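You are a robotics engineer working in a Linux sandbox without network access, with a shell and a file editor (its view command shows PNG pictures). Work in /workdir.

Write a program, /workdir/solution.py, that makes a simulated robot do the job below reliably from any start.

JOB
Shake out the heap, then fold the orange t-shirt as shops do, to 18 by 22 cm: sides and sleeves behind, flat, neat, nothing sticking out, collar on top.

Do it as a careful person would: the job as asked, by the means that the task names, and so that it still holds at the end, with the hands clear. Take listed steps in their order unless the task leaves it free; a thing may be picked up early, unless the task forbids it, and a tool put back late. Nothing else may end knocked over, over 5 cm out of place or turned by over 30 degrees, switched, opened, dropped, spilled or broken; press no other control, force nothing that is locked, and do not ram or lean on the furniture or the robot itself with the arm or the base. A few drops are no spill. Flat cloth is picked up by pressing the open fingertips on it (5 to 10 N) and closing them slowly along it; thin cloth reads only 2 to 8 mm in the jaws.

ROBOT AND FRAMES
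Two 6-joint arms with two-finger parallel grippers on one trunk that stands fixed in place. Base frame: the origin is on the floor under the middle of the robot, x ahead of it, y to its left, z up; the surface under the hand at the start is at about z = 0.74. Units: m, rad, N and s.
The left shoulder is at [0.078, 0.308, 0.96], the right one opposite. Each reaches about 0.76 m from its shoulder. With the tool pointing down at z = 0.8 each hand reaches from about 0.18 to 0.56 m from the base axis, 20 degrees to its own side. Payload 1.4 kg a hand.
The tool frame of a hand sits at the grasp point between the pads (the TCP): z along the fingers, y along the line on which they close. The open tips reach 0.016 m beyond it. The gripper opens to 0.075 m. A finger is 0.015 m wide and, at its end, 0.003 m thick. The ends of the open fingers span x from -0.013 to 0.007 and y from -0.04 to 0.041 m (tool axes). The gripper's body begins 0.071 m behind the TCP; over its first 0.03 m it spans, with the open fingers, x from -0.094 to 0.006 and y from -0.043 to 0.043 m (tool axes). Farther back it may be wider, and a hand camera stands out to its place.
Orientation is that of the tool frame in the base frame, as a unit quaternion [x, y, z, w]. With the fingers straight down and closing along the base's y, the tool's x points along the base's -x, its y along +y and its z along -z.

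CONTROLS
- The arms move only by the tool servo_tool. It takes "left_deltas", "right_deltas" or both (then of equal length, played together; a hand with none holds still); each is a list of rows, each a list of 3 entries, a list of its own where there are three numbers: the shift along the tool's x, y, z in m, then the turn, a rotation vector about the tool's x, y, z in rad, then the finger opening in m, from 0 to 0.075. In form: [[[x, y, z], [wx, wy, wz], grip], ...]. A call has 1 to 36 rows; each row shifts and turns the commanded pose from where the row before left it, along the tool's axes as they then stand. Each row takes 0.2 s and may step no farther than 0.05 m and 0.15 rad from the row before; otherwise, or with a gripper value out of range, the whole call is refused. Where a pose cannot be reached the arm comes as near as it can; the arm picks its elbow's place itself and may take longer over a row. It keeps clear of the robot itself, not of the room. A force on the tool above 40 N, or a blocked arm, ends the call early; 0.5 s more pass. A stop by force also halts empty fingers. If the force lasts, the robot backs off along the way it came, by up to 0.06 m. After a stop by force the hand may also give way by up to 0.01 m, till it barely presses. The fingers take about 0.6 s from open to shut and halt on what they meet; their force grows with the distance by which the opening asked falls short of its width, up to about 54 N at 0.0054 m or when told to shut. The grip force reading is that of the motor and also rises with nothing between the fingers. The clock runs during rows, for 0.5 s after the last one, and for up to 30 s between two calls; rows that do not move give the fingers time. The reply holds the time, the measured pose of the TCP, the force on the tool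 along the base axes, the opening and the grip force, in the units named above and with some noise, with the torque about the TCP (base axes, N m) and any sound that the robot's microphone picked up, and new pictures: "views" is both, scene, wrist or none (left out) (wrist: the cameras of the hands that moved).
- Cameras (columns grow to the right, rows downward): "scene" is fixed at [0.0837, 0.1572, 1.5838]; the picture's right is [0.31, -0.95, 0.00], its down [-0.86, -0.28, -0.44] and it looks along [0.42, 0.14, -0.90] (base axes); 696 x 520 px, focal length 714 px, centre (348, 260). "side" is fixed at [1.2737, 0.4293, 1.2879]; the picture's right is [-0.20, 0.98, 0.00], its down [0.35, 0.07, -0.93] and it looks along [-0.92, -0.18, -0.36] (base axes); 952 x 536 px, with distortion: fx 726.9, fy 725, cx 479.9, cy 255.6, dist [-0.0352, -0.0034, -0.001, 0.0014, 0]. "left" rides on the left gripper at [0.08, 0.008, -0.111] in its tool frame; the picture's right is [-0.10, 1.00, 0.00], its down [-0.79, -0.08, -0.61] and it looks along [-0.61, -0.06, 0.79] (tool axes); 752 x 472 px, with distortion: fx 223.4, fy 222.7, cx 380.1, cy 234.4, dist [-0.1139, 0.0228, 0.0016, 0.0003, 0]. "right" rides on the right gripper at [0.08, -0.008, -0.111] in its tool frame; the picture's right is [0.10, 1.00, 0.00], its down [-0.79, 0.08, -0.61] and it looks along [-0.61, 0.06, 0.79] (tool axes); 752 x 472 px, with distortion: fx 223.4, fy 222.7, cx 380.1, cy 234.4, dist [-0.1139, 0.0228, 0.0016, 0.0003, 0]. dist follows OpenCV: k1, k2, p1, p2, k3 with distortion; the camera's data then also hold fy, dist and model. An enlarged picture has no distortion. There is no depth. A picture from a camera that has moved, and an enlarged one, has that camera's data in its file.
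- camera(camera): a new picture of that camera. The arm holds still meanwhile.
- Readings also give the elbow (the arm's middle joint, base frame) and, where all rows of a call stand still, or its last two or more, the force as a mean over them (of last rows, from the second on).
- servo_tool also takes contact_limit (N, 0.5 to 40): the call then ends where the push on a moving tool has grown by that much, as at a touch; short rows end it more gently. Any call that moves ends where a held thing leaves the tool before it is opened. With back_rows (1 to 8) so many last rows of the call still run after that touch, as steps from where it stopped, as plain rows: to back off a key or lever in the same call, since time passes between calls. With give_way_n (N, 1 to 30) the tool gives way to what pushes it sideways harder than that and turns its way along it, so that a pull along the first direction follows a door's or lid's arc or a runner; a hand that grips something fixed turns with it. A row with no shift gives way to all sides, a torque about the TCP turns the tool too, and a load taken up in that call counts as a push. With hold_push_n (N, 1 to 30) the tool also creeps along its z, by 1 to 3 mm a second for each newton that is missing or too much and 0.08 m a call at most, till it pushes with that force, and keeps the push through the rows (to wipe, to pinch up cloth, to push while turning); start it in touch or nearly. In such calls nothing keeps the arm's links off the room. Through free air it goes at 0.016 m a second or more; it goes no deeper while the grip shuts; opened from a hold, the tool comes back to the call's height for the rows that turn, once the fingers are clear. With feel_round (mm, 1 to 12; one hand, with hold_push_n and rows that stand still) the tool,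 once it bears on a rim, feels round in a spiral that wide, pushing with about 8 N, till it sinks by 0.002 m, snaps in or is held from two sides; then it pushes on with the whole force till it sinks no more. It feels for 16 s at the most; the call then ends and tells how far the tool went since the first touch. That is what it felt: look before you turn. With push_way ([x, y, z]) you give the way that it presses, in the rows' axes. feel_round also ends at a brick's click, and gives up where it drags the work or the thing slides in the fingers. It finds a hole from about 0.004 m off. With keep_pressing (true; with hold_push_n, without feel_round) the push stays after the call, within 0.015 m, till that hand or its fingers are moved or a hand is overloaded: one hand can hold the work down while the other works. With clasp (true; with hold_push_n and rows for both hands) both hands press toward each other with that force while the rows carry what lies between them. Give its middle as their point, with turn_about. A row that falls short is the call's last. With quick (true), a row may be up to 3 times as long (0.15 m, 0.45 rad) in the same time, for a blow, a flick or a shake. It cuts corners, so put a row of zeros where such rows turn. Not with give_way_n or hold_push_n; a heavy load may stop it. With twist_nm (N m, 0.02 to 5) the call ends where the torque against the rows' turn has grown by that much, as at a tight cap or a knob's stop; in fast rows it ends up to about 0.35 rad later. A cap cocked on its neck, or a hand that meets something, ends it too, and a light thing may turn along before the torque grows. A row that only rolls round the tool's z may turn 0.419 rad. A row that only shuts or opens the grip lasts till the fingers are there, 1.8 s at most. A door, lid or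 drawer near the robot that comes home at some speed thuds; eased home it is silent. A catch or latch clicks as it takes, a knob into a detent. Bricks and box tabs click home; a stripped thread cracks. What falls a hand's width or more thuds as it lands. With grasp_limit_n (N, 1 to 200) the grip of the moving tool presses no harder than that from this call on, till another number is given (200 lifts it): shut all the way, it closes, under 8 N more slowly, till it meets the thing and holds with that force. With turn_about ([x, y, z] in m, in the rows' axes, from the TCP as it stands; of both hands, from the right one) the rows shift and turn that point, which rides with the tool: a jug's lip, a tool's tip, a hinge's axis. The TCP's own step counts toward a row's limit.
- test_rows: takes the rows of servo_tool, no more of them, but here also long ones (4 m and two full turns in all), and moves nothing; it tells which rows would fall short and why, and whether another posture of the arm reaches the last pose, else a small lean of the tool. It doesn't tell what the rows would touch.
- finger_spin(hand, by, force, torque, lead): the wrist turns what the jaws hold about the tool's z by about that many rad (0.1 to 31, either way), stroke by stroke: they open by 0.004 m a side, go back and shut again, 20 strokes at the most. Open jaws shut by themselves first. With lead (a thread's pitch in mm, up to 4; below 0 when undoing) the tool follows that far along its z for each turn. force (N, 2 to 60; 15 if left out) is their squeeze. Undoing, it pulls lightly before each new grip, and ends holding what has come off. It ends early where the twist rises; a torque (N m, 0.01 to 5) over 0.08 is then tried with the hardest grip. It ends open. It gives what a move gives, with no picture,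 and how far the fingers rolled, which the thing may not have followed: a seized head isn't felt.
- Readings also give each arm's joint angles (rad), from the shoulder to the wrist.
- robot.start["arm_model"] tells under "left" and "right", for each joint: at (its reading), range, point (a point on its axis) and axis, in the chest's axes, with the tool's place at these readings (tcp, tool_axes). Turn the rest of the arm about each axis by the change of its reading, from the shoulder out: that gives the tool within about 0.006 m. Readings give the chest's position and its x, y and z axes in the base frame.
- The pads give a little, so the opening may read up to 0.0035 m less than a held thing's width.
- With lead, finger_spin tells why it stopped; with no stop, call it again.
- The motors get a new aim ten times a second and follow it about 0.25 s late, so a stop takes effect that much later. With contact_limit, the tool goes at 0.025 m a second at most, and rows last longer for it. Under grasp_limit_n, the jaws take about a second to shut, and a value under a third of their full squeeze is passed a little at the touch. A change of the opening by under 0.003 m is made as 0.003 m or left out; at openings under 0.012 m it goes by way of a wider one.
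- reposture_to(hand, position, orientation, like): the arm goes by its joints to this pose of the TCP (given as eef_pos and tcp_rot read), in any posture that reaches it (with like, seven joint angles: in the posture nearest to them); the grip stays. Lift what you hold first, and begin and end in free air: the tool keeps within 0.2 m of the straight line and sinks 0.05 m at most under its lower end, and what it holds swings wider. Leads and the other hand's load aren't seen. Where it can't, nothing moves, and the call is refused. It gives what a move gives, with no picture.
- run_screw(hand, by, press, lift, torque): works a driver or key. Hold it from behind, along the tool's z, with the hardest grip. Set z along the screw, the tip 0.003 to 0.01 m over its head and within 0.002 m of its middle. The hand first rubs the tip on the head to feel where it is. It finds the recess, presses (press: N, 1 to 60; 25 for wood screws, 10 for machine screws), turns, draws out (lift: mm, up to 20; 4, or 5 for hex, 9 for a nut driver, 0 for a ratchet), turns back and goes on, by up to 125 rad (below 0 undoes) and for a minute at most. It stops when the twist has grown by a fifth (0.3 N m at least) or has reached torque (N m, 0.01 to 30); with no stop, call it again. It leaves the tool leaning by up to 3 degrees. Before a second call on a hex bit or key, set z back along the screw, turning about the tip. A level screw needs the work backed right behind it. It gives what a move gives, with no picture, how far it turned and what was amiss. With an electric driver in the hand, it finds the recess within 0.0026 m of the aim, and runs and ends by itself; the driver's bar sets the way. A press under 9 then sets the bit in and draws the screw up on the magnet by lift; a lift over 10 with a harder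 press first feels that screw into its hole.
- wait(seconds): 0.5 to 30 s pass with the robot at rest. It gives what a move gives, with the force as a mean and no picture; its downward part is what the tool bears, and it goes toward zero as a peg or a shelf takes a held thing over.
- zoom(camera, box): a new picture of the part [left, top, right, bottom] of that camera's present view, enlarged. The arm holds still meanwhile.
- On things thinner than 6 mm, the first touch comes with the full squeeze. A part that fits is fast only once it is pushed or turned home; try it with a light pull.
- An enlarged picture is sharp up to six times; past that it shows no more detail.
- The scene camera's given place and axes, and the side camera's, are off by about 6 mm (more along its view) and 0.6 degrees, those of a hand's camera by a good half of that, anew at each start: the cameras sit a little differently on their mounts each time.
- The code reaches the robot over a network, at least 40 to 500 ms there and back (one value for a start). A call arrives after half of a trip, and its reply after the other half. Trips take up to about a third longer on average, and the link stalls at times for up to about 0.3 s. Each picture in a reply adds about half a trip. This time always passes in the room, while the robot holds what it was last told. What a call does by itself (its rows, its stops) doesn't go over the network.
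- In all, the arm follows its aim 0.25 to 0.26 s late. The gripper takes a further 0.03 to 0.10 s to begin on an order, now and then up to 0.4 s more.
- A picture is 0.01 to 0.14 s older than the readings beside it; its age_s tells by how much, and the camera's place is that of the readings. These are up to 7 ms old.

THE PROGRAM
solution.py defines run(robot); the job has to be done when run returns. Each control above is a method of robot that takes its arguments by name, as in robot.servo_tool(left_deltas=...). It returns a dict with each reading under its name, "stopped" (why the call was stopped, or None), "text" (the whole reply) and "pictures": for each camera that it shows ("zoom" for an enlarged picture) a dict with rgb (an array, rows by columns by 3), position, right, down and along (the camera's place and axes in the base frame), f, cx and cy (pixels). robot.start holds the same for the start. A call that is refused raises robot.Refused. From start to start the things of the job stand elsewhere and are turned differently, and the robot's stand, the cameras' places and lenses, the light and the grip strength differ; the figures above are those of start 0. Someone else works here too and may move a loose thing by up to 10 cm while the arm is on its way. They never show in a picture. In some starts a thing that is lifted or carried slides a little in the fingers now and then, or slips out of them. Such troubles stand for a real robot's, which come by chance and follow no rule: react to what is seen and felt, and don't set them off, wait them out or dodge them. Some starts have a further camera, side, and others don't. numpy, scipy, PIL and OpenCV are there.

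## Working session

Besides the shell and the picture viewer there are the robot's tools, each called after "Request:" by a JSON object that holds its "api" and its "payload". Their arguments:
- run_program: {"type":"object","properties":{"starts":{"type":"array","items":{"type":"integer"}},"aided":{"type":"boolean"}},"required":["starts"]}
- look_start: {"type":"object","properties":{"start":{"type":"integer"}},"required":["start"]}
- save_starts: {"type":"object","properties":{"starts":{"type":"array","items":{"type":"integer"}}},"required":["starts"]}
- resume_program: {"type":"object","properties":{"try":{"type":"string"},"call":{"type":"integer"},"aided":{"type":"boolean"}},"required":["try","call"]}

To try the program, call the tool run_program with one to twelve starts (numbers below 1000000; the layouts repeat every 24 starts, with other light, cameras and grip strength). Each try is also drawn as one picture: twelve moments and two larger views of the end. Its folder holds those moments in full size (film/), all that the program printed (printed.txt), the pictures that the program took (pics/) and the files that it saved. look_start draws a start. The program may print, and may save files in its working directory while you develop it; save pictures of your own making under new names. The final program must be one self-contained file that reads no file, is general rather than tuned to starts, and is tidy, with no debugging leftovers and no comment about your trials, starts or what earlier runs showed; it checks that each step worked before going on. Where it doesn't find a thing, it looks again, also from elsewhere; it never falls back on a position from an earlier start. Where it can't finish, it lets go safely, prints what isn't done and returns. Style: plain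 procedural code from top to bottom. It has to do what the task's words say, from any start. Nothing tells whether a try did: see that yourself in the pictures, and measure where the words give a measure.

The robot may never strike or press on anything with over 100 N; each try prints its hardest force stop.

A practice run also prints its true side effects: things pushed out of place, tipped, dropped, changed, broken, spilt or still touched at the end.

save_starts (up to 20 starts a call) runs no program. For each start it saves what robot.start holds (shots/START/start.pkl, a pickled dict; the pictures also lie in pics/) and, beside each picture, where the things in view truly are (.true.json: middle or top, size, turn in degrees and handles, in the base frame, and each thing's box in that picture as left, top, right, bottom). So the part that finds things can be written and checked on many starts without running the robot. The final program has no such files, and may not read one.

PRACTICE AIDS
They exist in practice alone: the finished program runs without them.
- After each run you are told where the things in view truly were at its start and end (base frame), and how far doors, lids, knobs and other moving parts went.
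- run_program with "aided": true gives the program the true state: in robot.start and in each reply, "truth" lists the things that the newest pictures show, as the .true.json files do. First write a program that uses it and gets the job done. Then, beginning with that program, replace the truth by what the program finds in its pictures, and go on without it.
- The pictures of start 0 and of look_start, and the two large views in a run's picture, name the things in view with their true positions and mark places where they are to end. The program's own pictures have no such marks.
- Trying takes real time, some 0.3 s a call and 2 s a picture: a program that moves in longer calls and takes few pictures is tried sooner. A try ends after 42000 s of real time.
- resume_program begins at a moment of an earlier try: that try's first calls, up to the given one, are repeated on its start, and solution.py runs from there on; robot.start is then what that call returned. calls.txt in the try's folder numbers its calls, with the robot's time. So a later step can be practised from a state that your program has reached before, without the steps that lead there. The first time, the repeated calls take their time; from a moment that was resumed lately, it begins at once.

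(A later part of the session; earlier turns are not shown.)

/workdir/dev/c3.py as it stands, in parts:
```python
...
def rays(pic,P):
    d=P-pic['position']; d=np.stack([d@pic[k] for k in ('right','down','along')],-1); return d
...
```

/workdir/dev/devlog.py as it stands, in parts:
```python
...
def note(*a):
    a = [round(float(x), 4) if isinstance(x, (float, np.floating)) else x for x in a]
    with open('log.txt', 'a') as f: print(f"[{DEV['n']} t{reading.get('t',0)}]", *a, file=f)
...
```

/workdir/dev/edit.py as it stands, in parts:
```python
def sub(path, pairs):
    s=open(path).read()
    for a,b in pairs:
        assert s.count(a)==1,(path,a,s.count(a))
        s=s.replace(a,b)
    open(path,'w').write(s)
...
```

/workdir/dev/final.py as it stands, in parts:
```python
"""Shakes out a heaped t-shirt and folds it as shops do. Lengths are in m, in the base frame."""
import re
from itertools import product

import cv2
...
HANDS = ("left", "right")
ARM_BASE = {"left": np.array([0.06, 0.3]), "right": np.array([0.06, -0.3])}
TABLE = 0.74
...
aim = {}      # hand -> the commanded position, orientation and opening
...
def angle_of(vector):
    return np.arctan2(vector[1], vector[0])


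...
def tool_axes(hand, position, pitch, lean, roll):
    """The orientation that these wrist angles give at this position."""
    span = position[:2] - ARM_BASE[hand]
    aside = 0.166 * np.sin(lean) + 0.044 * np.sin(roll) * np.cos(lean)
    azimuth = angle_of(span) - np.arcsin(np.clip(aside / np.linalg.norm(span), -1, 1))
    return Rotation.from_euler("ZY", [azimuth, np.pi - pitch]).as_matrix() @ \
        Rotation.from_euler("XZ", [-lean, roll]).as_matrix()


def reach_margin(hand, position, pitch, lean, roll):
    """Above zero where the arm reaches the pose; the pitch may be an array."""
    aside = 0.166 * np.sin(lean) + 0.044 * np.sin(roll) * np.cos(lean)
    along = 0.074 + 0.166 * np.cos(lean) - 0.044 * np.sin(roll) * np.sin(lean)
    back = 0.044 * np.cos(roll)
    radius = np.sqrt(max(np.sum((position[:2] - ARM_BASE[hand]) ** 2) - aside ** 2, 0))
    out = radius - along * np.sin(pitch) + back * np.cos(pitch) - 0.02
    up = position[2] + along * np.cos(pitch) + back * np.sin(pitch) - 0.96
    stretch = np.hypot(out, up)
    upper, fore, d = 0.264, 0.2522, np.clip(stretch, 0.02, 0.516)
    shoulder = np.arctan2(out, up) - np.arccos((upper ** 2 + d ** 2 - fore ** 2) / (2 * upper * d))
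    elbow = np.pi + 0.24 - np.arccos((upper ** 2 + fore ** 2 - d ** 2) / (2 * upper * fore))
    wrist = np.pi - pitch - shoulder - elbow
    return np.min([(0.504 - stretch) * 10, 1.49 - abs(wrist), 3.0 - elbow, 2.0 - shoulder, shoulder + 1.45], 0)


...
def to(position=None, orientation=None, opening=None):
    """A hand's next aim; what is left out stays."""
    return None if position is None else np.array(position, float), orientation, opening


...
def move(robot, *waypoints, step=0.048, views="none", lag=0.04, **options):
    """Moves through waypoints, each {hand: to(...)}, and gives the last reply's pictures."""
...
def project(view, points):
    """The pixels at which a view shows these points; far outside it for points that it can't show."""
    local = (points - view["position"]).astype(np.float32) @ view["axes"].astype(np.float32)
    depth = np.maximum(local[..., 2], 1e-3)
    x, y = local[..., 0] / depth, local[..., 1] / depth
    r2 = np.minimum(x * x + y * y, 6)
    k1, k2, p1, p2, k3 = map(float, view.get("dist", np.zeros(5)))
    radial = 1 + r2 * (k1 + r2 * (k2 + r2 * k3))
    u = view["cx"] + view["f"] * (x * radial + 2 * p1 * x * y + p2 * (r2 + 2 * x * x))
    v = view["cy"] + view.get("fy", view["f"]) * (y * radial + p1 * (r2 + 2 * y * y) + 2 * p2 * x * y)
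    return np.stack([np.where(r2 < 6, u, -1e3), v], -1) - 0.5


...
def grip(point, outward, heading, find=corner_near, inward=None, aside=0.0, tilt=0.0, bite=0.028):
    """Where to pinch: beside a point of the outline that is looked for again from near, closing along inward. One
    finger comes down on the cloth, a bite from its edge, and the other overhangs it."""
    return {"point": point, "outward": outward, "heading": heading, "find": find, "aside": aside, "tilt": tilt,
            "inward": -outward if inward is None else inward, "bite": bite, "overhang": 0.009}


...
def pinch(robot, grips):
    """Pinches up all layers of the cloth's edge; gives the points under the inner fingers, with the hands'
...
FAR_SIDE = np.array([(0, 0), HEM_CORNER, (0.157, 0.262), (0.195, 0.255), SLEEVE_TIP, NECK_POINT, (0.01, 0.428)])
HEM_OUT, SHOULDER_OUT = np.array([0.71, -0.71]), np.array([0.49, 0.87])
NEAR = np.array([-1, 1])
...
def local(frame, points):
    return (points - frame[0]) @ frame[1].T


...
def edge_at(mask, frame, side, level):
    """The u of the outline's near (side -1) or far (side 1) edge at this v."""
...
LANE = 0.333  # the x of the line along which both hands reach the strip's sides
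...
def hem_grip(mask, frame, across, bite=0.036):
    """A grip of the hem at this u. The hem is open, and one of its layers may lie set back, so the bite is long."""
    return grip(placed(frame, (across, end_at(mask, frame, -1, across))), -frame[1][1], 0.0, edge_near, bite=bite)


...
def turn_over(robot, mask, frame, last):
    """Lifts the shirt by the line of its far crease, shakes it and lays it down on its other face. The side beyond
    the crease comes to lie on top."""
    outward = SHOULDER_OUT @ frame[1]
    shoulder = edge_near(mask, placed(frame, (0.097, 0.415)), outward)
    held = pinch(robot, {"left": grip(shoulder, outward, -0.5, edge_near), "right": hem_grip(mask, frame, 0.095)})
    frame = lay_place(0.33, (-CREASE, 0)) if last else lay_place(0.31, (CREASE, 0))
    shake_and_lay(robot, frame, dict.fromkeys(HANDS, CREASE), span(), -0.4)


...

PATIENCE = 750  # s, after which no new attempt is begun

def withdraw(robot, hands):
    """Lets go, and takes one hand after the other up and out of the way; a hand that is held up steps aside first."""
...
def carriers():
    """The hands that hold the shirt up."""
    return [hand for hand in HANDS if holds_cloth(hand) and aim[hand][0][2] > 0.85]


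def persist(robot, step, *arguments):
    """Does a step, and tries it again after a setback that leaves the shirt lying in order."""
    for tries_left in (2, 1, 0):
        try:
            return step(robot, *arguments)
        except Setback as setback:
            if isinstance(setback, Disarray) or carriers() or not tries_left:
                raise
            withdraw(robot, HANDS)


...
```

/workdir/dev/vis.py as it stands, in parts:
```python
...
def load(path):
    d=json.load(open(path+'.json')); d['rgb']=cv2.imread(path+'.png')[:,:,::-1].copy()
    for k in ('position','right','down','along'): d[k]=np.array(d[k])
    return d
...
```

```bash
cd /workdir/dev; cat > e36.py <<'E'
from edit import *
sub('core.py',[
('import re\nfrom itertools','import re\nfrom contextlib import suppress\nfrom itertools'),
('''    span = position[:2] - ARM_BASE[hand]
    aside = 0.166 * np.sin(lean) + 0.044 * np.sin(roll) * np.cos(lean)
    azimuth = angle_of(span) - np.arcsin(np.clip(aside / np.linalg.norm(span), -1, 1))''','''    out = position[:2] - ARM_BASE[hand]
    aside = 0.166 * np.sin(lean) + 0.044 * np.sin(roll) * np.cos(lean)
    azimuth = angle_of(out) - np.arcsin(np.clip(aside / np.linalg.norm(out), -1, 1))'''),
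('''    stretch = np.hypot(out, up)
    upper, fore, d = 0.264, 0.2522, np.clip(stretch, 0.02, 0.516)''','''    distance = np.hypot(out, up)
    upper, fore, d = 0.264, 0.2522, np.clip(distance, 0.02, 0.516)'''),
('(0.504 - stretch) * 10','(0.504 - distance) * 10'),
('''    local = (points - view["position"]).astype(np.float32) @ view["axes"].astype(np.float32)
    depth = np.maximum(local[..., 2], 1e-3)
    x, y = local[..., 0] / depth, local[..., 1] / depth''','''    rays = (points - view["position"]).astype(np.float32) @ view["axes"].astype(np.float32)
    depth = np.maximum(rays[..., 2], 1e-3)
    x, y = rays[..., 0] / depth, rays[..., 1] / depth'''),
])
sub('job.py',[
('HEM_OUT, SHOULDER_OUT = np.array([0.71, -0.71]), np.array([0.49, 0.87])','SHOULDER_OUT = np.array([0.49, 0.87])'),
('''    held = pinch(robot, {"left": grip(shoulder, outward, -0.5, edge_near), "right": hem_grip(mask, frame, 0.095)})
    note('  T holds', [local(frame, held[h][0]) for h in HANDS], 'edge', edge_at(mask, frame, 1, 0.05))
''','''    pinch(robot, {"left": grip(shoulder, outward, -0.5, edge_near), "right": hem_grip(mask, frame, 0.095)})
'''),
('''    withdraw(robot, HANDS)
    print("Not done''','''    set_down(robot)
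    print("Not done'''),
('''def persist(robot, step''','''def set_down(robot):
    """Lowers the shirt onto the table if a hand has it, and takes both hands away."""
    if carriers():
        with suppress(Setback):
            move(robot, {hand: to((LANE, aim[hand][0][1], TABLE + 0.09)) for hand in carriers()})
    withdraw(robot, HANDS)


def persist(robot, step'''),
])
E
python e36.py; cat core.py hands.py job.py devlog.py > ../solution.py; (python mock.py 1 & FAR=1 BASIN=0.44,0.25,0.8 python mock.py 2 & SLIP=turn:left python mock.py 3 & wait) 2>&1 | tail -8
# giving up while holding the shirt
sed -i 's/^PATIENCE = 750/PATIENCE = 10/' ../solution.py; SLIP=turn:left python mock.py 4 | tail -3; python - <<'E'
import pickle
P=pickle.load(open('/tmp/000_start4/poses.pkl','rb'))
for n,p in P[-6:]: print(n,{h:(v[0].round(2),round(v[2],3)) for h,v in p.items()})
E
python build.py final.py; cp final.py ../solution.py; awk 'length>120' final.py; python -c "
import ast;ast.parse(open('/workdir/solution.py').read())"; grep -nE "note\(|snap\(|stage\(|DEV|pickle|truth|open\(" ../solution.py; wc -l ../solution.py; grep -n "#" ../solution.py | cut -c1-150
```

```text
The shirt is shaken out and folded to 0.172 by 0.212 m.
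1 time 201.7
The shirt is shaken out and folded to 0.172 by 0.212 m.
2 time 213.9
[45 t89.3] SETBACK the left hand holds no cloth
The shirt is shaken out and folded to 0.172 by 0.212 m.
3 time 286.2
[45 t89.3] SETBACK the left hand holds no cloth
Not done: folding the shirt, for the left hand holds no cloth.
4 time 101.99999999999997
turn {'left': (array([0.4 , 0.59, 1.17]), 0.0), 'right': (array([0.4 , 0.16, 1.17]), 0.0)}
setback {'left': (array([0.4 , 0.59, 1.17]), 0.0), 'right': (array([0.33, 0.16, 0.83]), 0.0)}
setback {'left': (array([0.4 , 0.59, 1.17]), 0.03), 'right': (array([0.33, 0.16, 0.83]), 0.0)}
setback {'left': (array([0.28, 0.53, 1.  ]), 0.03), 'right': (array([0.33, 0.16, 0.83]), 0.0)}
setback {'left': (array([0.28, 0.53, 1.  ]), 0.03), 'right': (array([0.33, 0.16, 0.83]), 0.03)}
setback {'left': (array([0.28, 0.53, 1.  ]), 0.03), 'right': (array([ 0.28, -0.27,  1.  ]), 0.03)}
1278 ../solution.py
23:aim = {}      # hand -> the commanded position, orientation and opening
24:reading = {}  # the newest readings
25:droop = {}    # hand -> how far it truly is turned from its reading, in the wrist's axes
26:shift = {}    # hand -> how far it truly is from its reading, near the table
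27:cast = {}     # camera -> the table's tint in its pictures
28:table = {}    # the map of the table's speckle, and where the table is free
59:# ---------------------------------------------------------------- arms
166:        short = re.search(r"out of reach.*?row (\d+)", reply["text"])  # a row that falls short is the call's last
185:# ---------------------------------------------------------------- pictures
432:# ---------------------------------------------------------------- handling cloth
528:    except Setback:  # stopped by the force of the table: the fingers are down already
681:# ---------------------------------------------------------------- finding the shirt
682:# A frame is the middle of the hem and the shirt's axes: u across it, away from the robot, and v toward the collar.
735:    if span() < 0.24:  # the hands stand side by side, and have to pass each other before they turn
814:# ---------------------------------------------------------------- shaking out
816:MIDDLE = 0.13  # the y about which both hands reach equally well
817:CREASE = 0.08  # the u at which the cloth is creased; a fold bulges out beyond it
975:# ---------------------------------------------------------------- folding
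977:LANE = 0.333  # the x of the line along which both hands reach the strip's sides
978:FAR_CREASE = 0.072  # the far side is folded over the near one, and bulges out more
1164:    height = 0.024 if reading["right_ft_force"][2] - unloaded > 3 else 0.016  # pressing would drag the whole packet
1202:# ---------------------------------------------------------------- the whole job
1204:PATIENCE = 750  # s, after which no new attempt is begun
```

Request:
{"api": "run_program", "payload": {"starts": [172,173,174,175,176,177,178,179,180,181,182,183], "aided": false}}

```text
start 172: the program ran to its end; ended at 406 s after 157 calls; force stops 0; side effects: none; picture: runs/038_start172/film.png
truly, at the start (base frame, m): orange t-shirt middle [0.367, 0.401, 0.772], its own corners (two of the hem, then the upper outer ends) [[0.446, 0.405, 0.741], [0.374, 0.396, 0.741], [0.318, 0.499, 0.741], [0.422, 0.324, 0.741]], the middle of its top edge [0.283, 0.423, 0.745], 20% lying open; red mailer back wall middle [0.377, -0.3, 0.741], turned to -0.0 degrees (shut 90.0, open 0.0); red mailer lid middle [0.461, -0.3, 0.741], turned to -0.0 degrees (shut 90.0, open 0.0); red mailer middle [0.29, -0.3, 0.741], turned -90.0 degrees; red mailer right back ear middle [0.375, -0.409, 0.741], turned to 0.0 degrees (shut 90.0, open 0.0); red mailer left back ear middle [0.375, -0.191, 0.741], turned to 0.0 degrees (shut 90.0, open 0.0); red mailer right lid wing middle [0.461, -0.401, 0.741], turned to 0.0 degrees (shut 90.0, open 0.0); red mailer left lid wing middle [0.461, -0.199, 0.741], turned to 0.0 degrees (shut 90.0, open 0.0); red mailer tuck flap middle [0.543, -0.3, 0.741], turned to -0.0 degrees (shut 90.0, open 0.0); red mailer right outer wall middle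 [0.29, -0.421, 0.741], turned to -0.0 degrees (shut 90.0, open 0.0); red mailer left outer wall middle [0.29, -0.179, 0.741], turned to -0.0 degrees (shut 90.0, open 0.0); red mailer right wall top middle [0.29, -0.457, 0.741], turned to 0.0 degrees (shut 90.0, open 0.0); red mailer left wall top middle [0.29, -0.143, 0.741], turned to 0.0 degrees (shut 90.0, open 0.0); red mailer front wall middle [0.204, -0.3, 0.741], turned to 0.0 degrees (shut 90.0, open 0.0); red mailer right inner wall middle [0.29, -0.492, 0.741], turned to 0.0 degrees (shut 90.0, open 0.0); red mailer right front ear middle [0.205, -0.409, 0.741], turned to -0.0 degrees (shut 90.0, open 0.0)
truly, at the end (base frame, m): orange t-shirt middle [0.333, -0.021, 0.752], its own corners (two of the hem, then the upper outer ends) [[0.396, -0.138, 0.751], [0.288, -0.105, 0.748], [0.389, -0.064, 0.763], [0.264, -0.028, 0.75]], the middle of its top edge [0.361, -0.119, 0.747], 26% lying open; red mailer left inner wall middle [0.29, -0.108, 0.741], turned to 0.9 degrees (shut 90.0, open 0.0); red mailer left wall top middle [0.29, -0.143, 0.742], turned to -0.9 degrees (shut 90.0, open 0.0); red mailer left outer wall middle [0.29, -0.179, 0.742], turned to 0.1 degrees (shut 90.0, open 0.0); red mailer left back ear middle [0.375, -0.191, 0.742], turned to 0.1 degrees (shut 90.0, open 0.0); red mailer left front ear middle [0.205, -0.191, 0.742], turned to 0.1 degrees (shut 90.0, open 0.0); red mailer left lid wing middle [0.462, -0.199, 0.742], turned to 0.1 degrees (shut 90.0, open 0.0); red mailer middle [0.29, -0.3, 0.742], turned -90.0 degrees; red mailer back wall middle [0.377, -0.3, 0.742], turned to 0.0 degrees (shut 90.0, open 0.0); enamel basin middle [0.611, 0.072, 0.78], turned -80.0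 degrees; red mailer front wall middle [0.204, -0.3, 0.742], turned to 0.1 degrees (shut 90.0, open 0.0); red mailer lid middle [0.462, -0.3, 0.742], turned to -0.0 degrees (shut 90.0, open 0.0); red mailer tuck flap middle [0.543, -0.3, 0.742], turned to 0.0 degrees (shut 90.0, open 0.0)
truly, parts that move: red mailer back wall turns from 90 (shut) to 0 (open) degrees: -0 at the start, -0 to -0 on the way, 0 at the end; red mailer lid turns from 90 (shut) to 0 (open) degrees: -0 at the start, -0 to -0 on the way, -0 at the end; red mailer right back ear turns from 90 (shut) to 0 (open) degrees: 0 at the start, 0 to 0 on the way, 0 at the end; red mailer left back ear turns from 90 (shut) to 0 (open) degrees: 0 at the start, 0 to 0.1 on the way, 0.1 at the end; red mailer right lid wing turns from 90 (shut) to 0 (open) degrees: 0 at the start, 0 to 0 on the way, 0 at the end; red mailer left lid wing turns from 90 (shut) to 0 (open) degrees: 0 at the start, 0 to 0.1 on the way, 0.1 at the end; red mailer tuck flap turns from 90 (shut) to 0 (open) degrees: -0 at the start, -0 to -0 on the way, 0 at the end; red mailer right outer wall turns from 90 (shut) to 0 (open) degrees: -0 at the start, -0 to -0 on the way, -0 at the end
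The shirt is shaken out and folded to 0.190 by 0.222 m.

start 173: the program ran to its end; ended at 252 s after 94 calls; force stops 0; side effects: none; picture: runs/038_start173/film.png
truly, at the start (base frame, m): orange t-shirt middle [0.373, 0.369, 0.772], its own corners (two of the hem, then the upper outer ends) [[0.294, 0.365, 0.741], [0.366, 0.374, 0.741], [0.422, 0.271, 0.741], [0.318, 0.446, 0.741]], the middle of its top edge [0.457, 0.347, 0.745], 21% lying open; red mailer left inner wall middle [0.29, -0.158, 0.741], turned to 0.0 degrees (shut 90.0, open 0.0); red mailer left wall top middle [0.29, -0.193, 0.741], turned to 0.0 degrees (shut 90.0, open 0.0); red mailer left outer wall middle [0.29, -0.229, 0.741], turned to -0.0 degrees (shut 90.0, open 0.0); red mailer left front ear middle [0.205, -0.241, 0.741], turned to -0.0 degrees (shut 90.0, open 0.0); red mailer left back ear middle [0.375, -0.241, 0.741], turned to 0.0 degrees (shut 90.0, open 0.0); enamel basin middle [0.613, 0.067, 0.78], turned -92.0 degrees; red mailer left lid wing middle [0.461, -0.249, 0.741], turned to 0.0 degrees (shut 90.0, open 0.0)
truly, at the end (base frame, m): orange t-shirt middle [0.327, -0.011, 0.751], its own corners (two of the hem, then the upper outer ends) [[0.369, -0.128, 0.756], [0.284, -0.104, 0.746], [0.384, -0.043, 0.76], [0.279, -0.005, 0.749]], the middle of its top edge [0.324, -0.111, 0.75], 27% lying open; red mailer left inner wall middle [0.29, -0.158, 0.741], turned to 0.0 degrees (shut 90.0, open 0.0); red mailer left wall top middle [0.29, -0.193, 0.741], turned to 0.0 degrees (shut 90.0, open 0.0); red mailer left outer wall middle [0.29, -0.229, 0.741], turned to -0.0 degrees (shut 90.0, open 0.0); red mailer left front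 ear middle [0.205, -0.241, 0.741], turned to -0.0 degrees (shut 90.0, open 0.0); red mailer left lid wing middle [0.461, -0.249, 0.741], turned to 0.0 degrees (shut 90.0, open 0.0); enamel basin middle [0.613, 0.067, 0.78], turned -92.0 degrees; red mailer middle [0.29, -0.35, 0.741], turned -90.0 degrees; red mailer front wall middle [0.204, -0.35, 0.741], turned to -0.0 degrees (shut 90.0, open 0.0); red mailer lid middle [0.461, -0.35, 0.741], turned to 0.0 degrees (shut 90.0, open 0.0)
truly, parts that move: red mailer left inner wall turns from 90 (shut) to 0 (open) degrees: 0 at the start, 0 to 0 on the way, 0 at the end; red mailer left wall top turns from 90 (shut) to 0 (open) degrees: 0 at the start, 0 to 0 on the way, 0 at the end; red mailer left outer wall turns from 90 (shut) to 0 (open) degrees: -0 at the start, -0 to -0 on the way, -0 at the end; red mailer left front ear turns from 90 (shut) to 0 (open) degrees: -0 at the start, -0 to -0 on the way, -0 at the end; red mailer left back ear turns from 90 (shut) to 0 (open) degrees: 0 at the start, 0 to 0 on the way, 0 at the end; red mailer left lid wing turns from 90 (shut) to 0 (open) degrees: 0 at the start, 0 to 0 on the way, 0 at the end; red mailer back wall turns from 90 (shut) to 0 (open) degrees: -0 at the start, -0 to -0 on the way, -0 at the end; red mailer front wall turns from 90 (shut) to 0 (open) degrees: 0 at the start, 0 to 0 on the way, -0 at the end
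The shirt is shaken out and folded to 0.182 by 0.224 m.

start 174: the program ran to its end; ended at 321 s after 111 calls; force stops 0; side effects: none; picture: runs/038_start174/film.png
truly, at the start (base frame, m): orange t-shirt middle [0.373, 0.319, 0.772], its own corners (two of the hem, then the upper outer ends) [[0.294, 0.315, 0.741], [0.366, 0.324, 0.741], [0.422, 0.221, 0.741], [0.318, 0.396, 0.741]], the middle of its top edge [0.457, 0.297, 0.745], 21% lying open; red mailer left inner wall middle [0.29, -0.208, 0.741], turned to 0.0 degrees (shut 90.0, open 0.0); red mailer left wall top middle [0.29, -0.243, 0.741], turned to 0.0 degrees (shut 90.0, open 0.0); red mailer left outer wall middle [0.29, -0.279, 0.741], turned to -0.0 degrees (shut 90.0, open 0.0); enamel basin middle [0.61, -0.006, 0.78], turned -83.0 degrees; red mailer left front ear middle [0.205, -0.291, 0.741], turned to -0.0 degrees (shut 90.0, open 0.0); red mailer left back ear middle [0.375, -0.291, 0.741], turned to 0.0 degrees (shut 90.0, open 0.0)
truly, at the end (base frame, m): orange t-shirt middle [0.32, -0.022, 0.752], its own corners (two of the hem, then the upper outer ends) [[0.398, -0.117, 0.748], [0.242, -0.087, 0.745], [0.378, -0.06, 0.762], [0.291, -0.013, 0.748]], the middle of its top edge [0.342, -0.146, 0.742], 28% lying open; red mailer left inner wall middle [0.29, -0.208, 0.741], turned to 0.0 degrees (shut 90.0, open 0.0); red mailer left wall top middle [0.29, -0.243, 0.741], turned to 0.0 degrees (shut 90.0, open 0.0); red mailer left outer wall middle [0.29, -0.279, 0.741], turned to -0.0 degrees (shut 90.0, open 0.0); enamel basin middle [0.61, -0.006, 0.78], turned -83.0 degrees; red mailer left back ear middle [0.375, -0.291, 0.741],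 turned to 0.0 degrees (shut 90.0, open 0.0); red mailer left front ear middle [0.205, -0.291, 0.741], turned to -0.0 degrees (shut 90.0, open 0.0); red mailer left lid wing middle [0.461, -0.299, 0.741], turned to 0.0 degrees (shut 90.0, open 0.0)
truly, parts that move: red mailer left inner wall turns from 90 (shut) to 0 (open) degrees: 0 at the start, 0 to 0 on the way, 0 at the end; red mailer left wall top turns from 90 (shut) to 0 (open) degrees: 0 at the start, 0 to 0 on the way, 0 at the end; red mailer left outer wall turns from 90 (shut) to 0 (open) degrees: -0 at the start, -0 to -0 on the way, -0 at the end; red mailer left front ear turns from 90 (shut) to 0 (open) degrees: -0 at the start, -0 to -0 on the way, -0 at the end; red mailer left back ear turns from 90 (shut) to 0 (open) degrees: 0 at the start, 0 to 0 on the way, 0 at the end; red mailer left lid wing turns from 90 (shut) to 0 (open) degrees: 0 at the start, 0 to 0 on the way, 0 at the end; red mailer back wall turns from 90 (shut) to 0 (open) degrees: -0 at the start, -0 to -0 on the way, -0 at the end; red mailer front wall turns from 90 (shut) to 0 (open) degrees: 0 at the start, 0 to 0 on the way, 0 at the end
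The shirt is shaken out and folded to 0.200 by 0.234 m.

start 175: the program ran to its end; ended at 234 s after 94 calls; force stops 1, the hardest at 40 N; side effects: none; picture: runs/038_start175/film.png
truly, at the start (base frame, m): orange t-shirt middle [0.367, 0.401, 0.772], its own corners (two of the hem, then the upper outer ends) [[0.446, 0.405, 0.741], [0.374, 0.396, 0.741], [0.318, 0.499, 0.741], [0.422, 0.324, 0.741]], the middle of its top edge [0.283, 0.423, 0.745], 20% lying open; red mailer left inner wall middle [0.29, -0.108, 0.741], turned to 0.0 degrees (shut 90.0, open 0.0); red mailer left wall top middle [0.29, -0.143, 0.741], turned to 0.0 degrees (shut 90.0, open 0.0); red mailer left outer wall middle [0.29, -0.179, 0.741], turned to -0.0 degrees (shut 90.0, open 0.0); red mailer left front ear middle [0.205, -0.191, 0.741], turned to -0.0 degrees (shut 90.0, open 0.0); red mailer left back ear middle [0.375, -0.191, 0.741], turned to 0.0 degrees (shut 90.0, open 0.0); red mailer left lid wing middle [0.461, -0.199, 0.741], turned to 0.0 degrees (shut 90.0, open 0.0); red mailer middle [0.29, -0.3, 0.741], turned -90.0 degrees; red mailer front wall middle [0.204, -0.3, 0.741], turned to 0.0 degrees (shut 90.0, open 0.0); red mailer back wall middle [0.377, -0.3, 0.741], turned to -0.0 degrees (shut 90.0, open 0.0); enamel basin middle [0.61, 0.116, 0.78], turned -80.0 degrees; red mailer lid middle [0.461, -0.3, 0.741], turned to -0.0 degrees (shut 90.0, open 0.0)
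truly, at the end (base frame, m): orange t-shirt middle [0.334, -0.021, 0.752], its own corners (two of the hem, then the upper outer ends) [[0.413, -0.131, 0.754], [0.315, -0.08, 0.75], [0.386, -0.073, 0.757], [0.31, -0.023, 0.754]], the middle of its top edge [0.317, -0.113, 0.752], 27% lying open; red mailer left inner wall middle [0.295, -0.11, 0.744], turned to 0.2 degrees (shut 90.0, open 0.0); red mailer left wall top middle [0.293, -0.145, 0.744], turned to -3.2 degrees (shut 90.0, open 0.0); red mailer left outer wall middle [0.292, -0.181, 0.743], turned to 1.5 degrees (shut 90.0, open 0.0); red mailer left back ear middle [0.376, -0.197, 0.743], turned to 1.0 degrees (shut 90.0, open 0.0); red mailer left front ear middle [0.206, -0.189, 0.743], turned to 1.0 degrees (shut 90.0, open 0.0); red mailer left lid wing middle [0.462, -0.209, 0.743], turned to 0.9 degrees (shut 90.0, open 0.0); red mailer middle [0.287, -0.302, 0.742], turned -92.0 degrees; red mailer back wall middle [0.373, -0.306, 0.742], turned to -0.1 degrees (shut 90.0, open 0.0); enamel basin middle [0.611, 0.116, 0.78], turned -80.0 degrees; red mailer front wall middle [0.2, -0.298, 0.743], turned to 0.7 degrees (shut 90.0, open 0.0); red mailer lid middle [0.458, -0.309, 0.742], turned to 0.1 degrees (shut 90.0, open 0.0); red mailer tuck flap middle [0.539, -0.313, 0.742], turned to 0.0 degrees (shut 90.0, open 0.0)
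truly, parts that move: red mailer left inner wall turns from 90 (shut) to 0 (open) degrees: 0 at the start, 0 to 0.8 on the way, 0.2 at the end; red mailer left wall top turns from 90 (shut) to 0 (open) degrees: 0 at the start, -3.2 to 0 on the way, -3.2 at the end; red mailer left outer wall turns from 90 (shut) to 0 (open) degrees: -0 at the start, -0 to 1.5 on the way, 1.5 at the end; red mailer left front ear turns from 90 (shut) to 0 (open) degrees: -0 at the start, -0 to 1 on the way, 1 at the end; red mailer left back ear turns from 90 (shut) to 0 (open) degrees: 0 at the start, 0 to 1 on the way, 1 at the end; red mailer left lid wing turns from 90 (shut) to 0 (open) degrees: 0 at the start, 0 to 0.9 on the way, 0.9 at the end; red mailer front wall turns from 90 (shut) to 0 (open) degrees: 0 at the start, 0 to 0.7 on the way, 0.7 at the end; red mailer back wall turns from 90 (shut) to 0 (open) degrees: -0 at the start, -0.2 to -0 on the way, -0.1 at the end
The shirt is shaken out and folded to 0.196 by 0.220 m.

start 176: the program ran to its end; ended at 862 s after 391 calls; force stops 0; side effects: none; picture: runs/038_start176/film.png
truly, at the start (base frame, m): orange t-shirt middle [0.417, 0.301, 0.772], its own corners (two of the hem, then the upper outer ends) [[0.496, 0.305, 0.741], [0.424, 0.296, 0.741], [0.368, 0.399, 0.741], [0.472, 0.224, 0.741]], the middle of its top edge [0.333, 0.323, 0.745], 20% lying open; red mailer left inner wall middle [0.34, -0.208, 0.741], turned to 0.0 degrees (shut 90.0, open 0.0); red mailer left wall top middle [0.34, -0.243, 0.741], turned to 0.0 degrees (shut 90.0, open 0.0); red mailer left outer wall middle [0.34, -0.279, 0.741], turned to -0.0 degrees (shut 90.0, open 0.0); red mailer left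 front ear middle [0.255, -0.291, 0.741], turned to -0.0 degrees (shut 90.0, open 0.0); red mailer left back ear middle [0.425, -0.291, 0.741], turned to 0.0 degrees (shut 90.0, open 0.0); enamel basin middle [0.652, -0.019, 0.78], turned -93.0 degrees
truly, at the end (base frame, m): orange t-shirt middle [0.339, -0.032, 0.752], its own corners (two of the hem, then the upper outer ends) [[0.428, -0.141, 0.75], [0.31, -0.105, 0.745], [0.405, -0.062, 0.765], [0.297, -0.029, 0.749]], the middle of its top edge [0.342, -0.126, 0.746], 26% lying open; red mailer left inner wall middle [0.34, -0.208, 0.741], turned to 0.0 degrees (shut 90.0, open 0.0); red mailer left wall top middle [0.34, -0.243, 0.741], turned to 0.0 degrees (shut 90.0, open 0.0); red mailer left outer wall middle [0.34, -0.279, 0.741], turned to -0.0 degrees (shut 90.0, open 0.0); red mailer left front ear middle [0.255, -0.291, 0.741], turned to -0.0 degrees (shut 90.0, open 0.0); red mailer left back ear middle [0.425, -0.291, 0.741], turned to 0.0 degrees (shut 90.0, open 0.0); enamel basin middle [0.652, -0.019, 0.78], turned -93.0 degrees; red mailer left lid wing middle [0.511, -0.299, 0.741], turned to 0.0 degrees (shut 90.0, open 0.0)
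truly, parts that move: red mailer left inner wall turns from 90 (shut) to 0 (open) degrees: 0 at the start, 0 to 0 on the way, 0 at the end; red mailer left wall top turns from 90 (shut) to 0 (open) degrees: 0 at the start, 0 to 0 on the way, 0 at the end; red mailer left outer wall turns from 90 (shut) to 0 (open) degrees: -0 at the start, -0 to -0 on the way, -0 at the end; red mailer left front ear turns from 90 (shut) to 0 (open) degrees: -0 at the start, -0 to -0 on the way, -0 at the end; red mailer left back ear turns from 90 (shut) to 0 (open) degrees: 0 at the start, 0 to 0 on the way, 0 at the end; red mailer left lid wing turns from 90 (shut) to 0 (open) degrees: 0 at the start, 0 to 0 on the way, 0 at the end; red mailer front wall turns from 90 (shut) to 0 (open) degrees: 0 at the start, 0 to 0 on the way, 0 at the end; red mailer back wall turns from 90 (shut) to 0 (open) degrees: -0 at the start, -0 to -0 on the way, -0 at the end
The shirt is shaken out and folded to 0.194 by 0.220 m.

start 177: the program ran to its end; ended at 262 s after 94 calls; force stops 0; side effects: none; picture: runs/038_start177/film.png
truly, at the start (base frame, m): orange t-shirt middle [0.367, 0.301, 0.772], its own corners (two of the hem, then the upper outer ends) [[0.446, 0.305, 0.741], [0.374, 0.296, 0.741], [0.318, 0.399, 0.741], [0.422, 0.224, 0.741]], the middle of its top edge [0.283, 0.323, 0.745], 20% lying open; red mailer left back ear middle [0.375, -0.291, 0.741], turned to 0.0 degrees (shut 90.0, open 0.0); red mailer left lid wing middle [0.461, -0.299, 0.741], turned to 0.0 degrees (shut 90.0, open 0.0); red mailer back wall middle [0.377, -0.4, 0.741], turned to -0.0 degrees (shut 90.0, open 0.0); red mailer left outer wall middle [0.29, -0.279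, 0.741], turned to -0.0 degrees (shut 90.0, open 0.0); red mailer left wall top middle [0.29, -0.243, 0.741], turned to 0.0 degrees (shut 90.0, open 0.0); red mailer lid middle [0.461, -0.4, 0.741], turned to -0.0 degrees (shut 90.0, open 0.0); red mailer left inner wall middle [0.29, -0.208, 0.741], turned to 0.0 degrees (shut 90.0, open 0.0); red mailer middle [0.29, -0.4, 0.741], turned -90.0 degrees; red mailer tuck flap middle [0.543, -0.4, 0.741], turned to -0.0 degrees (shut 90.0, open 0.0); red mailer left front ear middle [0.205, -0.291, 0.741], turned to -0.0 degrees (shut 90.0, open 0.0); red mailer right back ear middle [0.375, -0.509, 0.741], turned to 0.0 degrees (shut 90.0, open 0.0); red mailer right lid wing middle [0.461, -0.501, 0.741], turned to 0.0 degrees (shut 90.0, open 0.0); red mailer front wall middle [0.204, -0.4, 0.741], turned to 0.0 degrees (shut 90.0, open 0.0); red mailer right outer wall middle [0.29, -0.521, 0.741], turned to -0.0 degrees (shut 90.0, open 0.0); red mailer right wall top middle [0.29, -0.557, 0.741], turned to 0.0 degrees (shut 90.0, open 0.0)
truly, at the end (base frame, m): orange t-shirt middle [0.334, -0.02, 0.751], its own corners (two of the hem, then the upper outer ends) [[0.417, -0.133, 0.756], [0.313, -0.109, 0.745], [0.396, -0.062, 0.756], [0.296, -0.015, 0.749]], the middle of its top edge [0.342, -0.117, 0.747], 28% lying open; red mailer left inner wall middle [0.29, -0.208, 0.741], turned to 0.0 degrees (shut 90.0, open 0.0); red mailer left wall top middle [0.29, -0.243, 0.741], turned to 0.0 degrees (shut 90.0, open 0.0); red mailer left outer wall middle [0.29, -0.279, 0.741], turned to -0.0 degrees (shut 90.0, open 0.0); enamel basin middle [0.625, -0.037, 0.78], turned -95.0 degrees; red mailer left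 back ear middle [0.375, -0.291, 0.741], turned to 0.0 degrees (shut 90.0, open 0.0); red mailer left front ear middle [0.205, -0.291, 0.741], turned to -0.0 degrees (shut 90.0, open 0.0); red mailer left lid wing middle [0.461, -0.299, 0.741], turned to 0.0 degrees (shut 90.0, open 0.0)
truly, parts that move: red mailer left back ear turns from 90 (shut) to 0 (open) degrees: 0 at the start, 0 to 0 on the way, 0 at the end; red mailer left lid wing turns from 90 (shut) to 0 (open) degrees: 0 at the start, 0 to 0 on the way, 0 at the end; red mailer back wall turns from 90 (shut) to 0 (open) degrees: -0 at the start, -0 to -0 on the way, -0 at the end; red mailer left outer wall turns from 90 (shut) to 0 (open) degrees: -0 at the start, -0 to -0 on the way, -0 at the end; red mailer left wall top turns from 90 (shut) to 0 (open) degrees: 0 at the start, 0 to 0 on the way, 0 at the end; red mailer lid turns from 90 (shut) to 0 (open) degrees: -0 at the start, -0 to -0 on the way, -0 at the end; red mailer left inner wall turns from 90 (shut) to 0 (open) degrees: 0 at the start, 0 to 0 on the way, 0 at the end; red mailer tuck flap turns from 90 (shut) to 0 (open) degrees: -0 at the start, -0 to -0 on the way, -0 at the end
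The shirt is shaken out and folded to 0.196 by 0.222 m.

start 178: the program ran to its end; ended at 241 s after 95 calls; force stops 0; side effects: none; picture: runs/038_start178/film.png
truly, at the start (base frame, m): orange t-shirt middle [0.373, 0.369, 0.772], its own corners (two of the hem, then the upper outer ends) [[0.294, 0.365, 0.741], [0.366, 0.374, 0.741], [0.422, 0.271, 0.741], [0.318, 0.446, 0.741]], the middle of its top edge [0.457, 0.347, 0.745], 21% lying open; red mailer left inner wall middle [0.29, -0.158, 0.741], turned to 0.0 degrees (shut 90.0, open 0.0); red mailer left wall top middle [0.29, -0.193, 0.741], turned to 0.0 degrees (shut 90.0, open 0.0); red mailer left outer wall middle [0.29, -0.229, 0.741], turned to -0.0 degrees (shut 90.0, open 0.0); red mailer left front ear middle [0.205, -0.241, 0.741], turned to -0.0 degrees (shut 90.0, open 0.0); red mailer left back ear middle [0.375, -0.241, 0.741], turned to 0.0 degrees (shut 90.0, open 0.0); red mailer left lid wing middle [0.461, -0.249, 0.741], turned to 0.0 degrees (shut 90.0, open 0.0); enamel basin middle [0.617, 0.058, 0.78], turned -98.0 degrees; red mailer middle [0.29, -0.35, 0.741], turned -90.0 degrees; red mailer front wall middle [0.204, -0.35, 0.741], turned to 0.0 degrees (shut 90.0, open 0.0)
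truly, at the end (base frame, m): orange t-shirt middle [0.324, -0.021, 0.752], its own corners (two of the hem, then the upper outer ends) [[0.362, -0.127, 0.756], [0.279, -0.108, 0.746], [0.393, -0.038, 0.759], [0.266, -0.034, 0.753]], the middle of its top edge [0.34, -0.127, 0.759], 26% lying open; red mailer left inner wall middle [0.29, -0.158, 0.741], turned to 0.0 degrees (shut 90.0, open 0.0); red mailer left wall top middle [0.29, -0.193, 0.741], turned to 0.0 degrees (shut 90.0, open 0.0); red mailer left outer wall middle [0.29, -0.229, 0.741], turned to -0.0 degrees (shut 90.0, open 0.0); red mailer left back ear middle [0.375, -0.241, 0.741], turned to 0.0 degrees (shut 90.0, open 0.0); red mailer left front ear middle [0.205, -0.241, 0.741], turned to -0.0 degrees (shut 90.0, open 0.0); red mailer left lid wing middle [0.461, -0.249, 0.741], turned to 0.0 degrees (shut 90.0, open 0.0); enamel basin middle [0.617, 0.058, 0.78], turned -98.0 degrees; red mailer middle [0.29, -0.35, 0.741], turned -90.0 degrees; red mailer back wall middle [0.377, -0.35, 0.741], turned to -0.0 degrees (shut 90.0, open 0.0); red mailer front wall middle [0.204, -0.35, 0.741], turned to -0.0 degrees (shut 90.0, open 0.0); red mailer lid middle [0.461, -0.35, 0.741], turned to 0.0 degrees (shut 90.0, open 0.0)
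truly, parts that move: red mailer left inner wall turns from 90 (shut) to 0 (open) degrees: 0 at the start, 0 to 0 on the way, 0 at the end; red mailer left wall top turns from 90 (shut) to 0 (open) degrees: 0 at the start, 0 to 0 on the way, 0 at the end; red mailer left outer wall turns from 90 (shut) to 0 (open) degrees: -0 at the start, -0 to -0 on the way, -0 at the end; red mailer left front ear turns from 90 (shut) to 0 (open) degrees: -0 at the start, -0 to -0 on the way, -0 at the end; red mailer left back ear turns from 90 (shut) to 0 (open) degrees: 0 at the start, 0 to 0 on the way, 0 at the end; red mailer left lid wing turns from 90 (shut) to 0 (open) degrees: 0 at the start, 0 to 0 on the way, 0 at the end; red mailer front wall turns from 90 (shut) to 0 (open) degrees: 0 at the start, 0 to 0 on the way, -0 at the end; red mailer back wall turns from 90 (shut) to 0 (open) degrees: -0 at the start, -0 to -0 on the way, -0 at the end
The shirt is shaken out and folded to 0.184 by 0.228 m.

start 179: the program ran to its end; ended at 240 s after 94 calls; force stops 0; side effects: none; picture: runs/038_start179/film.png
truly, at the start (base frame, m): orange t-shirt middle [0.373, 0.319, 0.772], its own corners (two of the hem, then the upper outer ends) [[0.294, 0.315, 0.741], [0.366, 0.324, 0.741], [0.422, 0.221, 0.741], [0.318, 0.396, 0.741]], the middle of its top edge [0.457, 0.297, 0.745], 21% lying open; red mailer left inner wall middle [0.29, -0.208, 0.741], turned to 0.0 degrees (shut 90.0, open 0.0); red mailer left wall top middle [0.29, -0.243, 0.741], turned to 0.0 degrees (shut 90.0, open 0.0); enamel basin middle [0.602, 0.005, 0.78], turned -85.0 degrees; red mailer left outer wall middle [0.29, -0.279, 0.741], turned to -0.0 degrees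 (shut 90.0, open 0.0); red mailer left front ear middle [0.205, -0.291, 0.741], turned to -0.0 degrees (shut 90.0, open 0.0); red mailer left back ear middle [0.375, -0.291, 0.741], turned to 0.0 degrees (shut 90.0, open 0.0)
truly, at the end (base frame, m): orange t-shirt middle [0.328, -0.045, 0.752], its own corners (two of the hem, then the upper outer ends) [[0.379, -0.138, 0.753], [0.294, -0.128, 0.744], [0.381, -0.079, 0.761], [0.265, -0.061, 0.751]], the middle of its top edge [0.334, -0.161, 0.742], 26% lying open; red mailer left inner wall middle [0.29, -0.208, 0.741], turned to 0.0 degrees (shut 90.0, open 0.0); red mailer left wall top middle [0.29, -0.243, 0.741], turned to 0.0 degrees (shut 90.0, open 0.0); red mailer left outer wall middle [0.29, -0.279, 0.741], turned to -0.0 degrees (shut 90.0, open 0.0); enamel basin middle [0.602, 0.005, 0.78], turned -85.0 degrees; red mailer left back ear middle [0.375, -0.291, 0.741], turned to 0.0 degrees (shut 90.0, open 0.0); red mailer left front ear middle [0.205, -0.291, 0.741], turned to -0.0 degrees (shut 90.0, open 0.0); red mailer left lid wing middle [0.461, -0.299, 0.741], turned to 0.0 degrees (shut 90.0, open 0.0)
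truly, parts that move: red mailer left inner wall turns from 90 (shut) to 0 (open) degrees: 0 at the start, 0 to 0 on the way, 0 at the end; red mailer left wall top turns from 90 (shut) to 0 (open) degrees: 0 at the start, 0 to 0 on the way, 0 at the end; red mailer left outer wall turns from 90 (shut) to 0 (open) degrees: -0 at the start, -0 to -0 on the way, -0 at the end; red mailer left front ear turns from 90 (shut) to 0 (open) degrees: -0 at the start, -0 to -0 on the way, -0 at the end; red mailer left back ear turns from 90 (shut) to 0 (open) degrees: 0 at the start, 0 to 0 on the way, 0 at the end; red mailer left lid wing turns from 90 (shut) to 0 (open) degrees: 0 at the start, 0 to 0 on the way, 0 at the end; red mailer back wall turns from 90 (shut) to 0 (open) degrees: -0 at the start, -0 to -0 on the way, -0 at the end; red mailer front wall turns from 90 (shut) to 0 (open) degrees: 0 at the start, 0 to 0 on the way, 0 at the end
The shirt is shaken out and folded to 0.186 by 0.232 m.

start 180: the program ran to its end; ended at 236 s after 93 calls; force stops 0; side effects: none; picture: runs/038_start180/film.png
truly, at the start (base frame, m): orange t-shirt middle [0.373, 0.319, 0.772], its own corners (two of the hem, then the upper outer ends) [[0.294, 0.315, 0.741], [0.366, 0.324, 0.741], [0.422, 0.221, 0.741], [0.318, 0.396, 0.741]], the middle of its top edge [0.457, 0.297, 0.745], 21% lying open; red mailer left back ear middle [0.375, -0.291, 0.741], turned to 0.0 degrees (shut 90.0, open 0.0); red mailer left lid wing middle [0.461, -0.299, 0.741], turned to 0.0 degrees (shut 90.0, open 0.0); red mailer back wall middle [0.377, -0.4, 0.741], turned to -0.0 degrees (shut 90.0, open 0.0); red mailer left outer wall middle [0.29, -0.279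, 0.741], turned to -0.0 degrees (shut 90.0, open 0.0); red mailer lid middle [0.461, -0.4, 0.741], turned to -0.0 degrees (shut 90.0, open 0.0); red mailer left wall top middle [0.29, -0.243, 0.741], turned to 0.0 degrees (shut 90.0, open 0.0); red mailer left inner wall middle [0.29, -0.208, 0.741], turned to 0.0 degrees (shut 90.0, open 0.0); red mailer middle [0.29, -0.4, 0.741], turned -90.0 degrees; red mailer tuck flap middle [0.543, -0.4, 0.741], turned to -0.0 degrees (shut 90.0, open 0.0); red mailer left front ear middle [0.205, -0.291, 0.741], turned to -0.0 degrees (shut 90.0, open 0.0); red mailer right back ear middle [0.375, -0.509, 0.741], turned to 0.0 degrees (shut 90.0, open 0.0); red mailer right lid wing middle [0.461, -0.501, 0.741], turned to 0.0 degrees (shut 90.0, open 0.0); red mailer front wall middle [0.204, -0.4, 0.741], turned to 0.0 degrees (shut 90.0, open 0.0); red mailer right outer wall middle [0.29, -0.521, 0.741], turned to -0.0 degrees (shut 90.0, open 0.0); leaflet middle [0.679, -0.43, 0.873], turned -90.0 degrees
truly, at the end (base frame, m): orange t-shirt middle [0.321, -0.025, 0.751], its own corners (two of the hem, then the upper outer ends) [[0.369, -0.135, 0.747], [0.286, -0.112, 0.746], [0.377, -0.055, 0.758], [0.275, -0.027, 0.749]], the middle of its top edge [0.321, -0.137, 0.751], 27% lying open; red mailer left inner wall middle [0.29, -0.208, 0.741], turned to 0.0 degrees (shut 90.0, open 0.0); red mailer left wall top middle [0.29, -0.243, 0.741], turned to 0.0 degrees (shut 90.0, open 0.0); enamel basin middle [0.594, -0.022, 0.78], turned -76.0 degrees; red mailer left outer wall middle [0.29, -0.279, 0.741], turned to -0.0 degrees (shut 90.0, open 0.0); red mailer left back ear middle [0.375, -0.291, 0.741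], turned to 0.0 degrees (shut 90.0, open 0.0); red mailer left front ear middle [0.205, -0.291, 0.741], turned to -0.0 degrees (shut 90.0, open 0.0); red mailer left lid wing middle [0.461, -0.299, 0.741], turned to 0.0 degrees (shut 90.0, open 0.0)
truly, parts that move: red mailer left back ear turns from 90 (shut) to 0 (open) degrees: 0 at the start, 0 to 0 on the way, 0 at the end; red mailer left lid wing turns from 90 (shut) to 0 (open) degrees: 0 at the start, 0 to 0 on the way, 0 at the end; red mailer back wall turns from 90 (shut) to 0 (open) degrees: -0 at the start, -0 to -0 on the way, -0 at the end; red mailer left outer wall turns from 90 (shut) to 0 (open) degrees: -0 at the start, -0 to -0 on the way, -0 at the end; red mailer lid turns from 90 (shut) to 0 (open) degrees: -0 at the start, -0 to -0 on the way, -0 at the end; red mailer left wall top turns from 90 (shut) to 0 (open) degrees: 0 at the start, 0 to 0 on the way, 0 at the end; red mailer left inner wall turns from 90 (shut) to 0 (open) degrees: 0 at the start, 0 to 0 on the way, 0 at the end; red mailer tuck flap turns from 90 (shut) to 0 (open) degrees: -0 at the start, -0 to -0 on the way, -0 at the end
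The shirt is shaken out and folded to 0.184 by 0.222 m.

start 181: the program ran to its end; ended at 255 s after 92 calls; force stops 0; side effects: none; picture: runs/038_start181/film.png
truly, at the start (base frame, m): orange t-shirt middle [0.473, 0.269, 0.772], its own corners (two of the hem, then the upper outer ends) [[0.394, 0.265, 0.741], [0.466, 0.274, 0.741], [0.522, 0.171, 0.741], [0.418, 0.346, 0.741]], the middle of its top edge [0.557, 0.247, 0.745], 21% lying open; red mailer left wall top middle [0.39, -0.293, 0.741], turned to 0.0 degrees (shut 90.0, open 0.0); red mailer left outer wall middle [0.39, -0.329, 0.741], turned to -0.0 degrees (shut 90.0, open 0.0); red mailer left inner wall middle [0.39, -0.258, 0.741], turned to 0.0 degrees (shut 90.0, open 0.0); red mailer left back ear middle [0.475, -0.341, 0.741], turned to 0.0 degrees (shut 90.0, open 0.0); red mailer left front ear middle [0.305, -0.341, 0.741], turned to -0.0 degrees (shut 90.0, open 0.0); red mailer middle [0.39, -0.45, 0.741], turned -90.0 degrees; red mailer back wall middle [0.477, -0.45, 0.741], turned to -0.0 degrees (shut 90.0, open 0.0); red mailer left lid wing middle [0.561, -0.349, 0.741], turned to 0.0 degrees (shut 90.0, open 0.0); red mailer front wall middle [0.304, -0.45, 0.741], turned to 0.0 degrees (shut 90.0, open 0.0); red mailer lid middle [0.561, -0.45, 0.741], turned to -0.0 degrees (shut 90.0, open 0.0); red mailer right back ear middle [0.475, -0.559, 0.741], turned to 0.0 degrees (shut 90.0, open 0.0); red mailer right outer wall middle [0.39, -0.571, 0.741], turned to -0.0 degrees (shut 90.0, open 0.0); red mailer right front ear middle [0.305, -0.559, 0.741], turned to -0.0 degrees (shut 90.0, open 0.0); red mailer tuck flap middle [0.643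, -0.45, 0.741], turned to -0.0 degrees (shut 90.0, open 0.0); red mailer right lid wing middle [0.561, -0.551, 0.741], turned to 0.0 degrees (shut 90.0, open 0.0)
truly, at the end (base frame, m): orange t-shirt middle [0.322, -0.035, 0.752], its own corners (two of the hem, then the upper outer ends) [[0.371, -0.134, 0.746], [0.278, -0.092, 0.745], [0.385, -0.072, 0.76], [0.265, -0.064, 0.749]], the middle of its top edge [0.33, -0.15, 0.742], 26% lying open; red mailer left inner wall middle [0.39, -0.258, 0.741], turned to 0.0 degrees (shut 90.0, open 0.0); red mailer left wall top middle [0.39, -0.293, 0.741], turned to 0.0 degrees (shut 90.0, open 0.0); red mailer left outer wall middle [0.39, -0.329, 0.741], turned to -0.0 degrees (shut 90.0, open 0.0); red mailer left front ear middle [0.305, -0.341, 0.741], turned to -0.0 degrees (shut 90.0, open 0.0); red mailer left back ear middle [0.475, -0.341, 0.741], turned to 0.0 degrees (shut 90.0, open 0.0); enamel basin middle [0.717, -0.061, 0.78], turned -92.0 degrees
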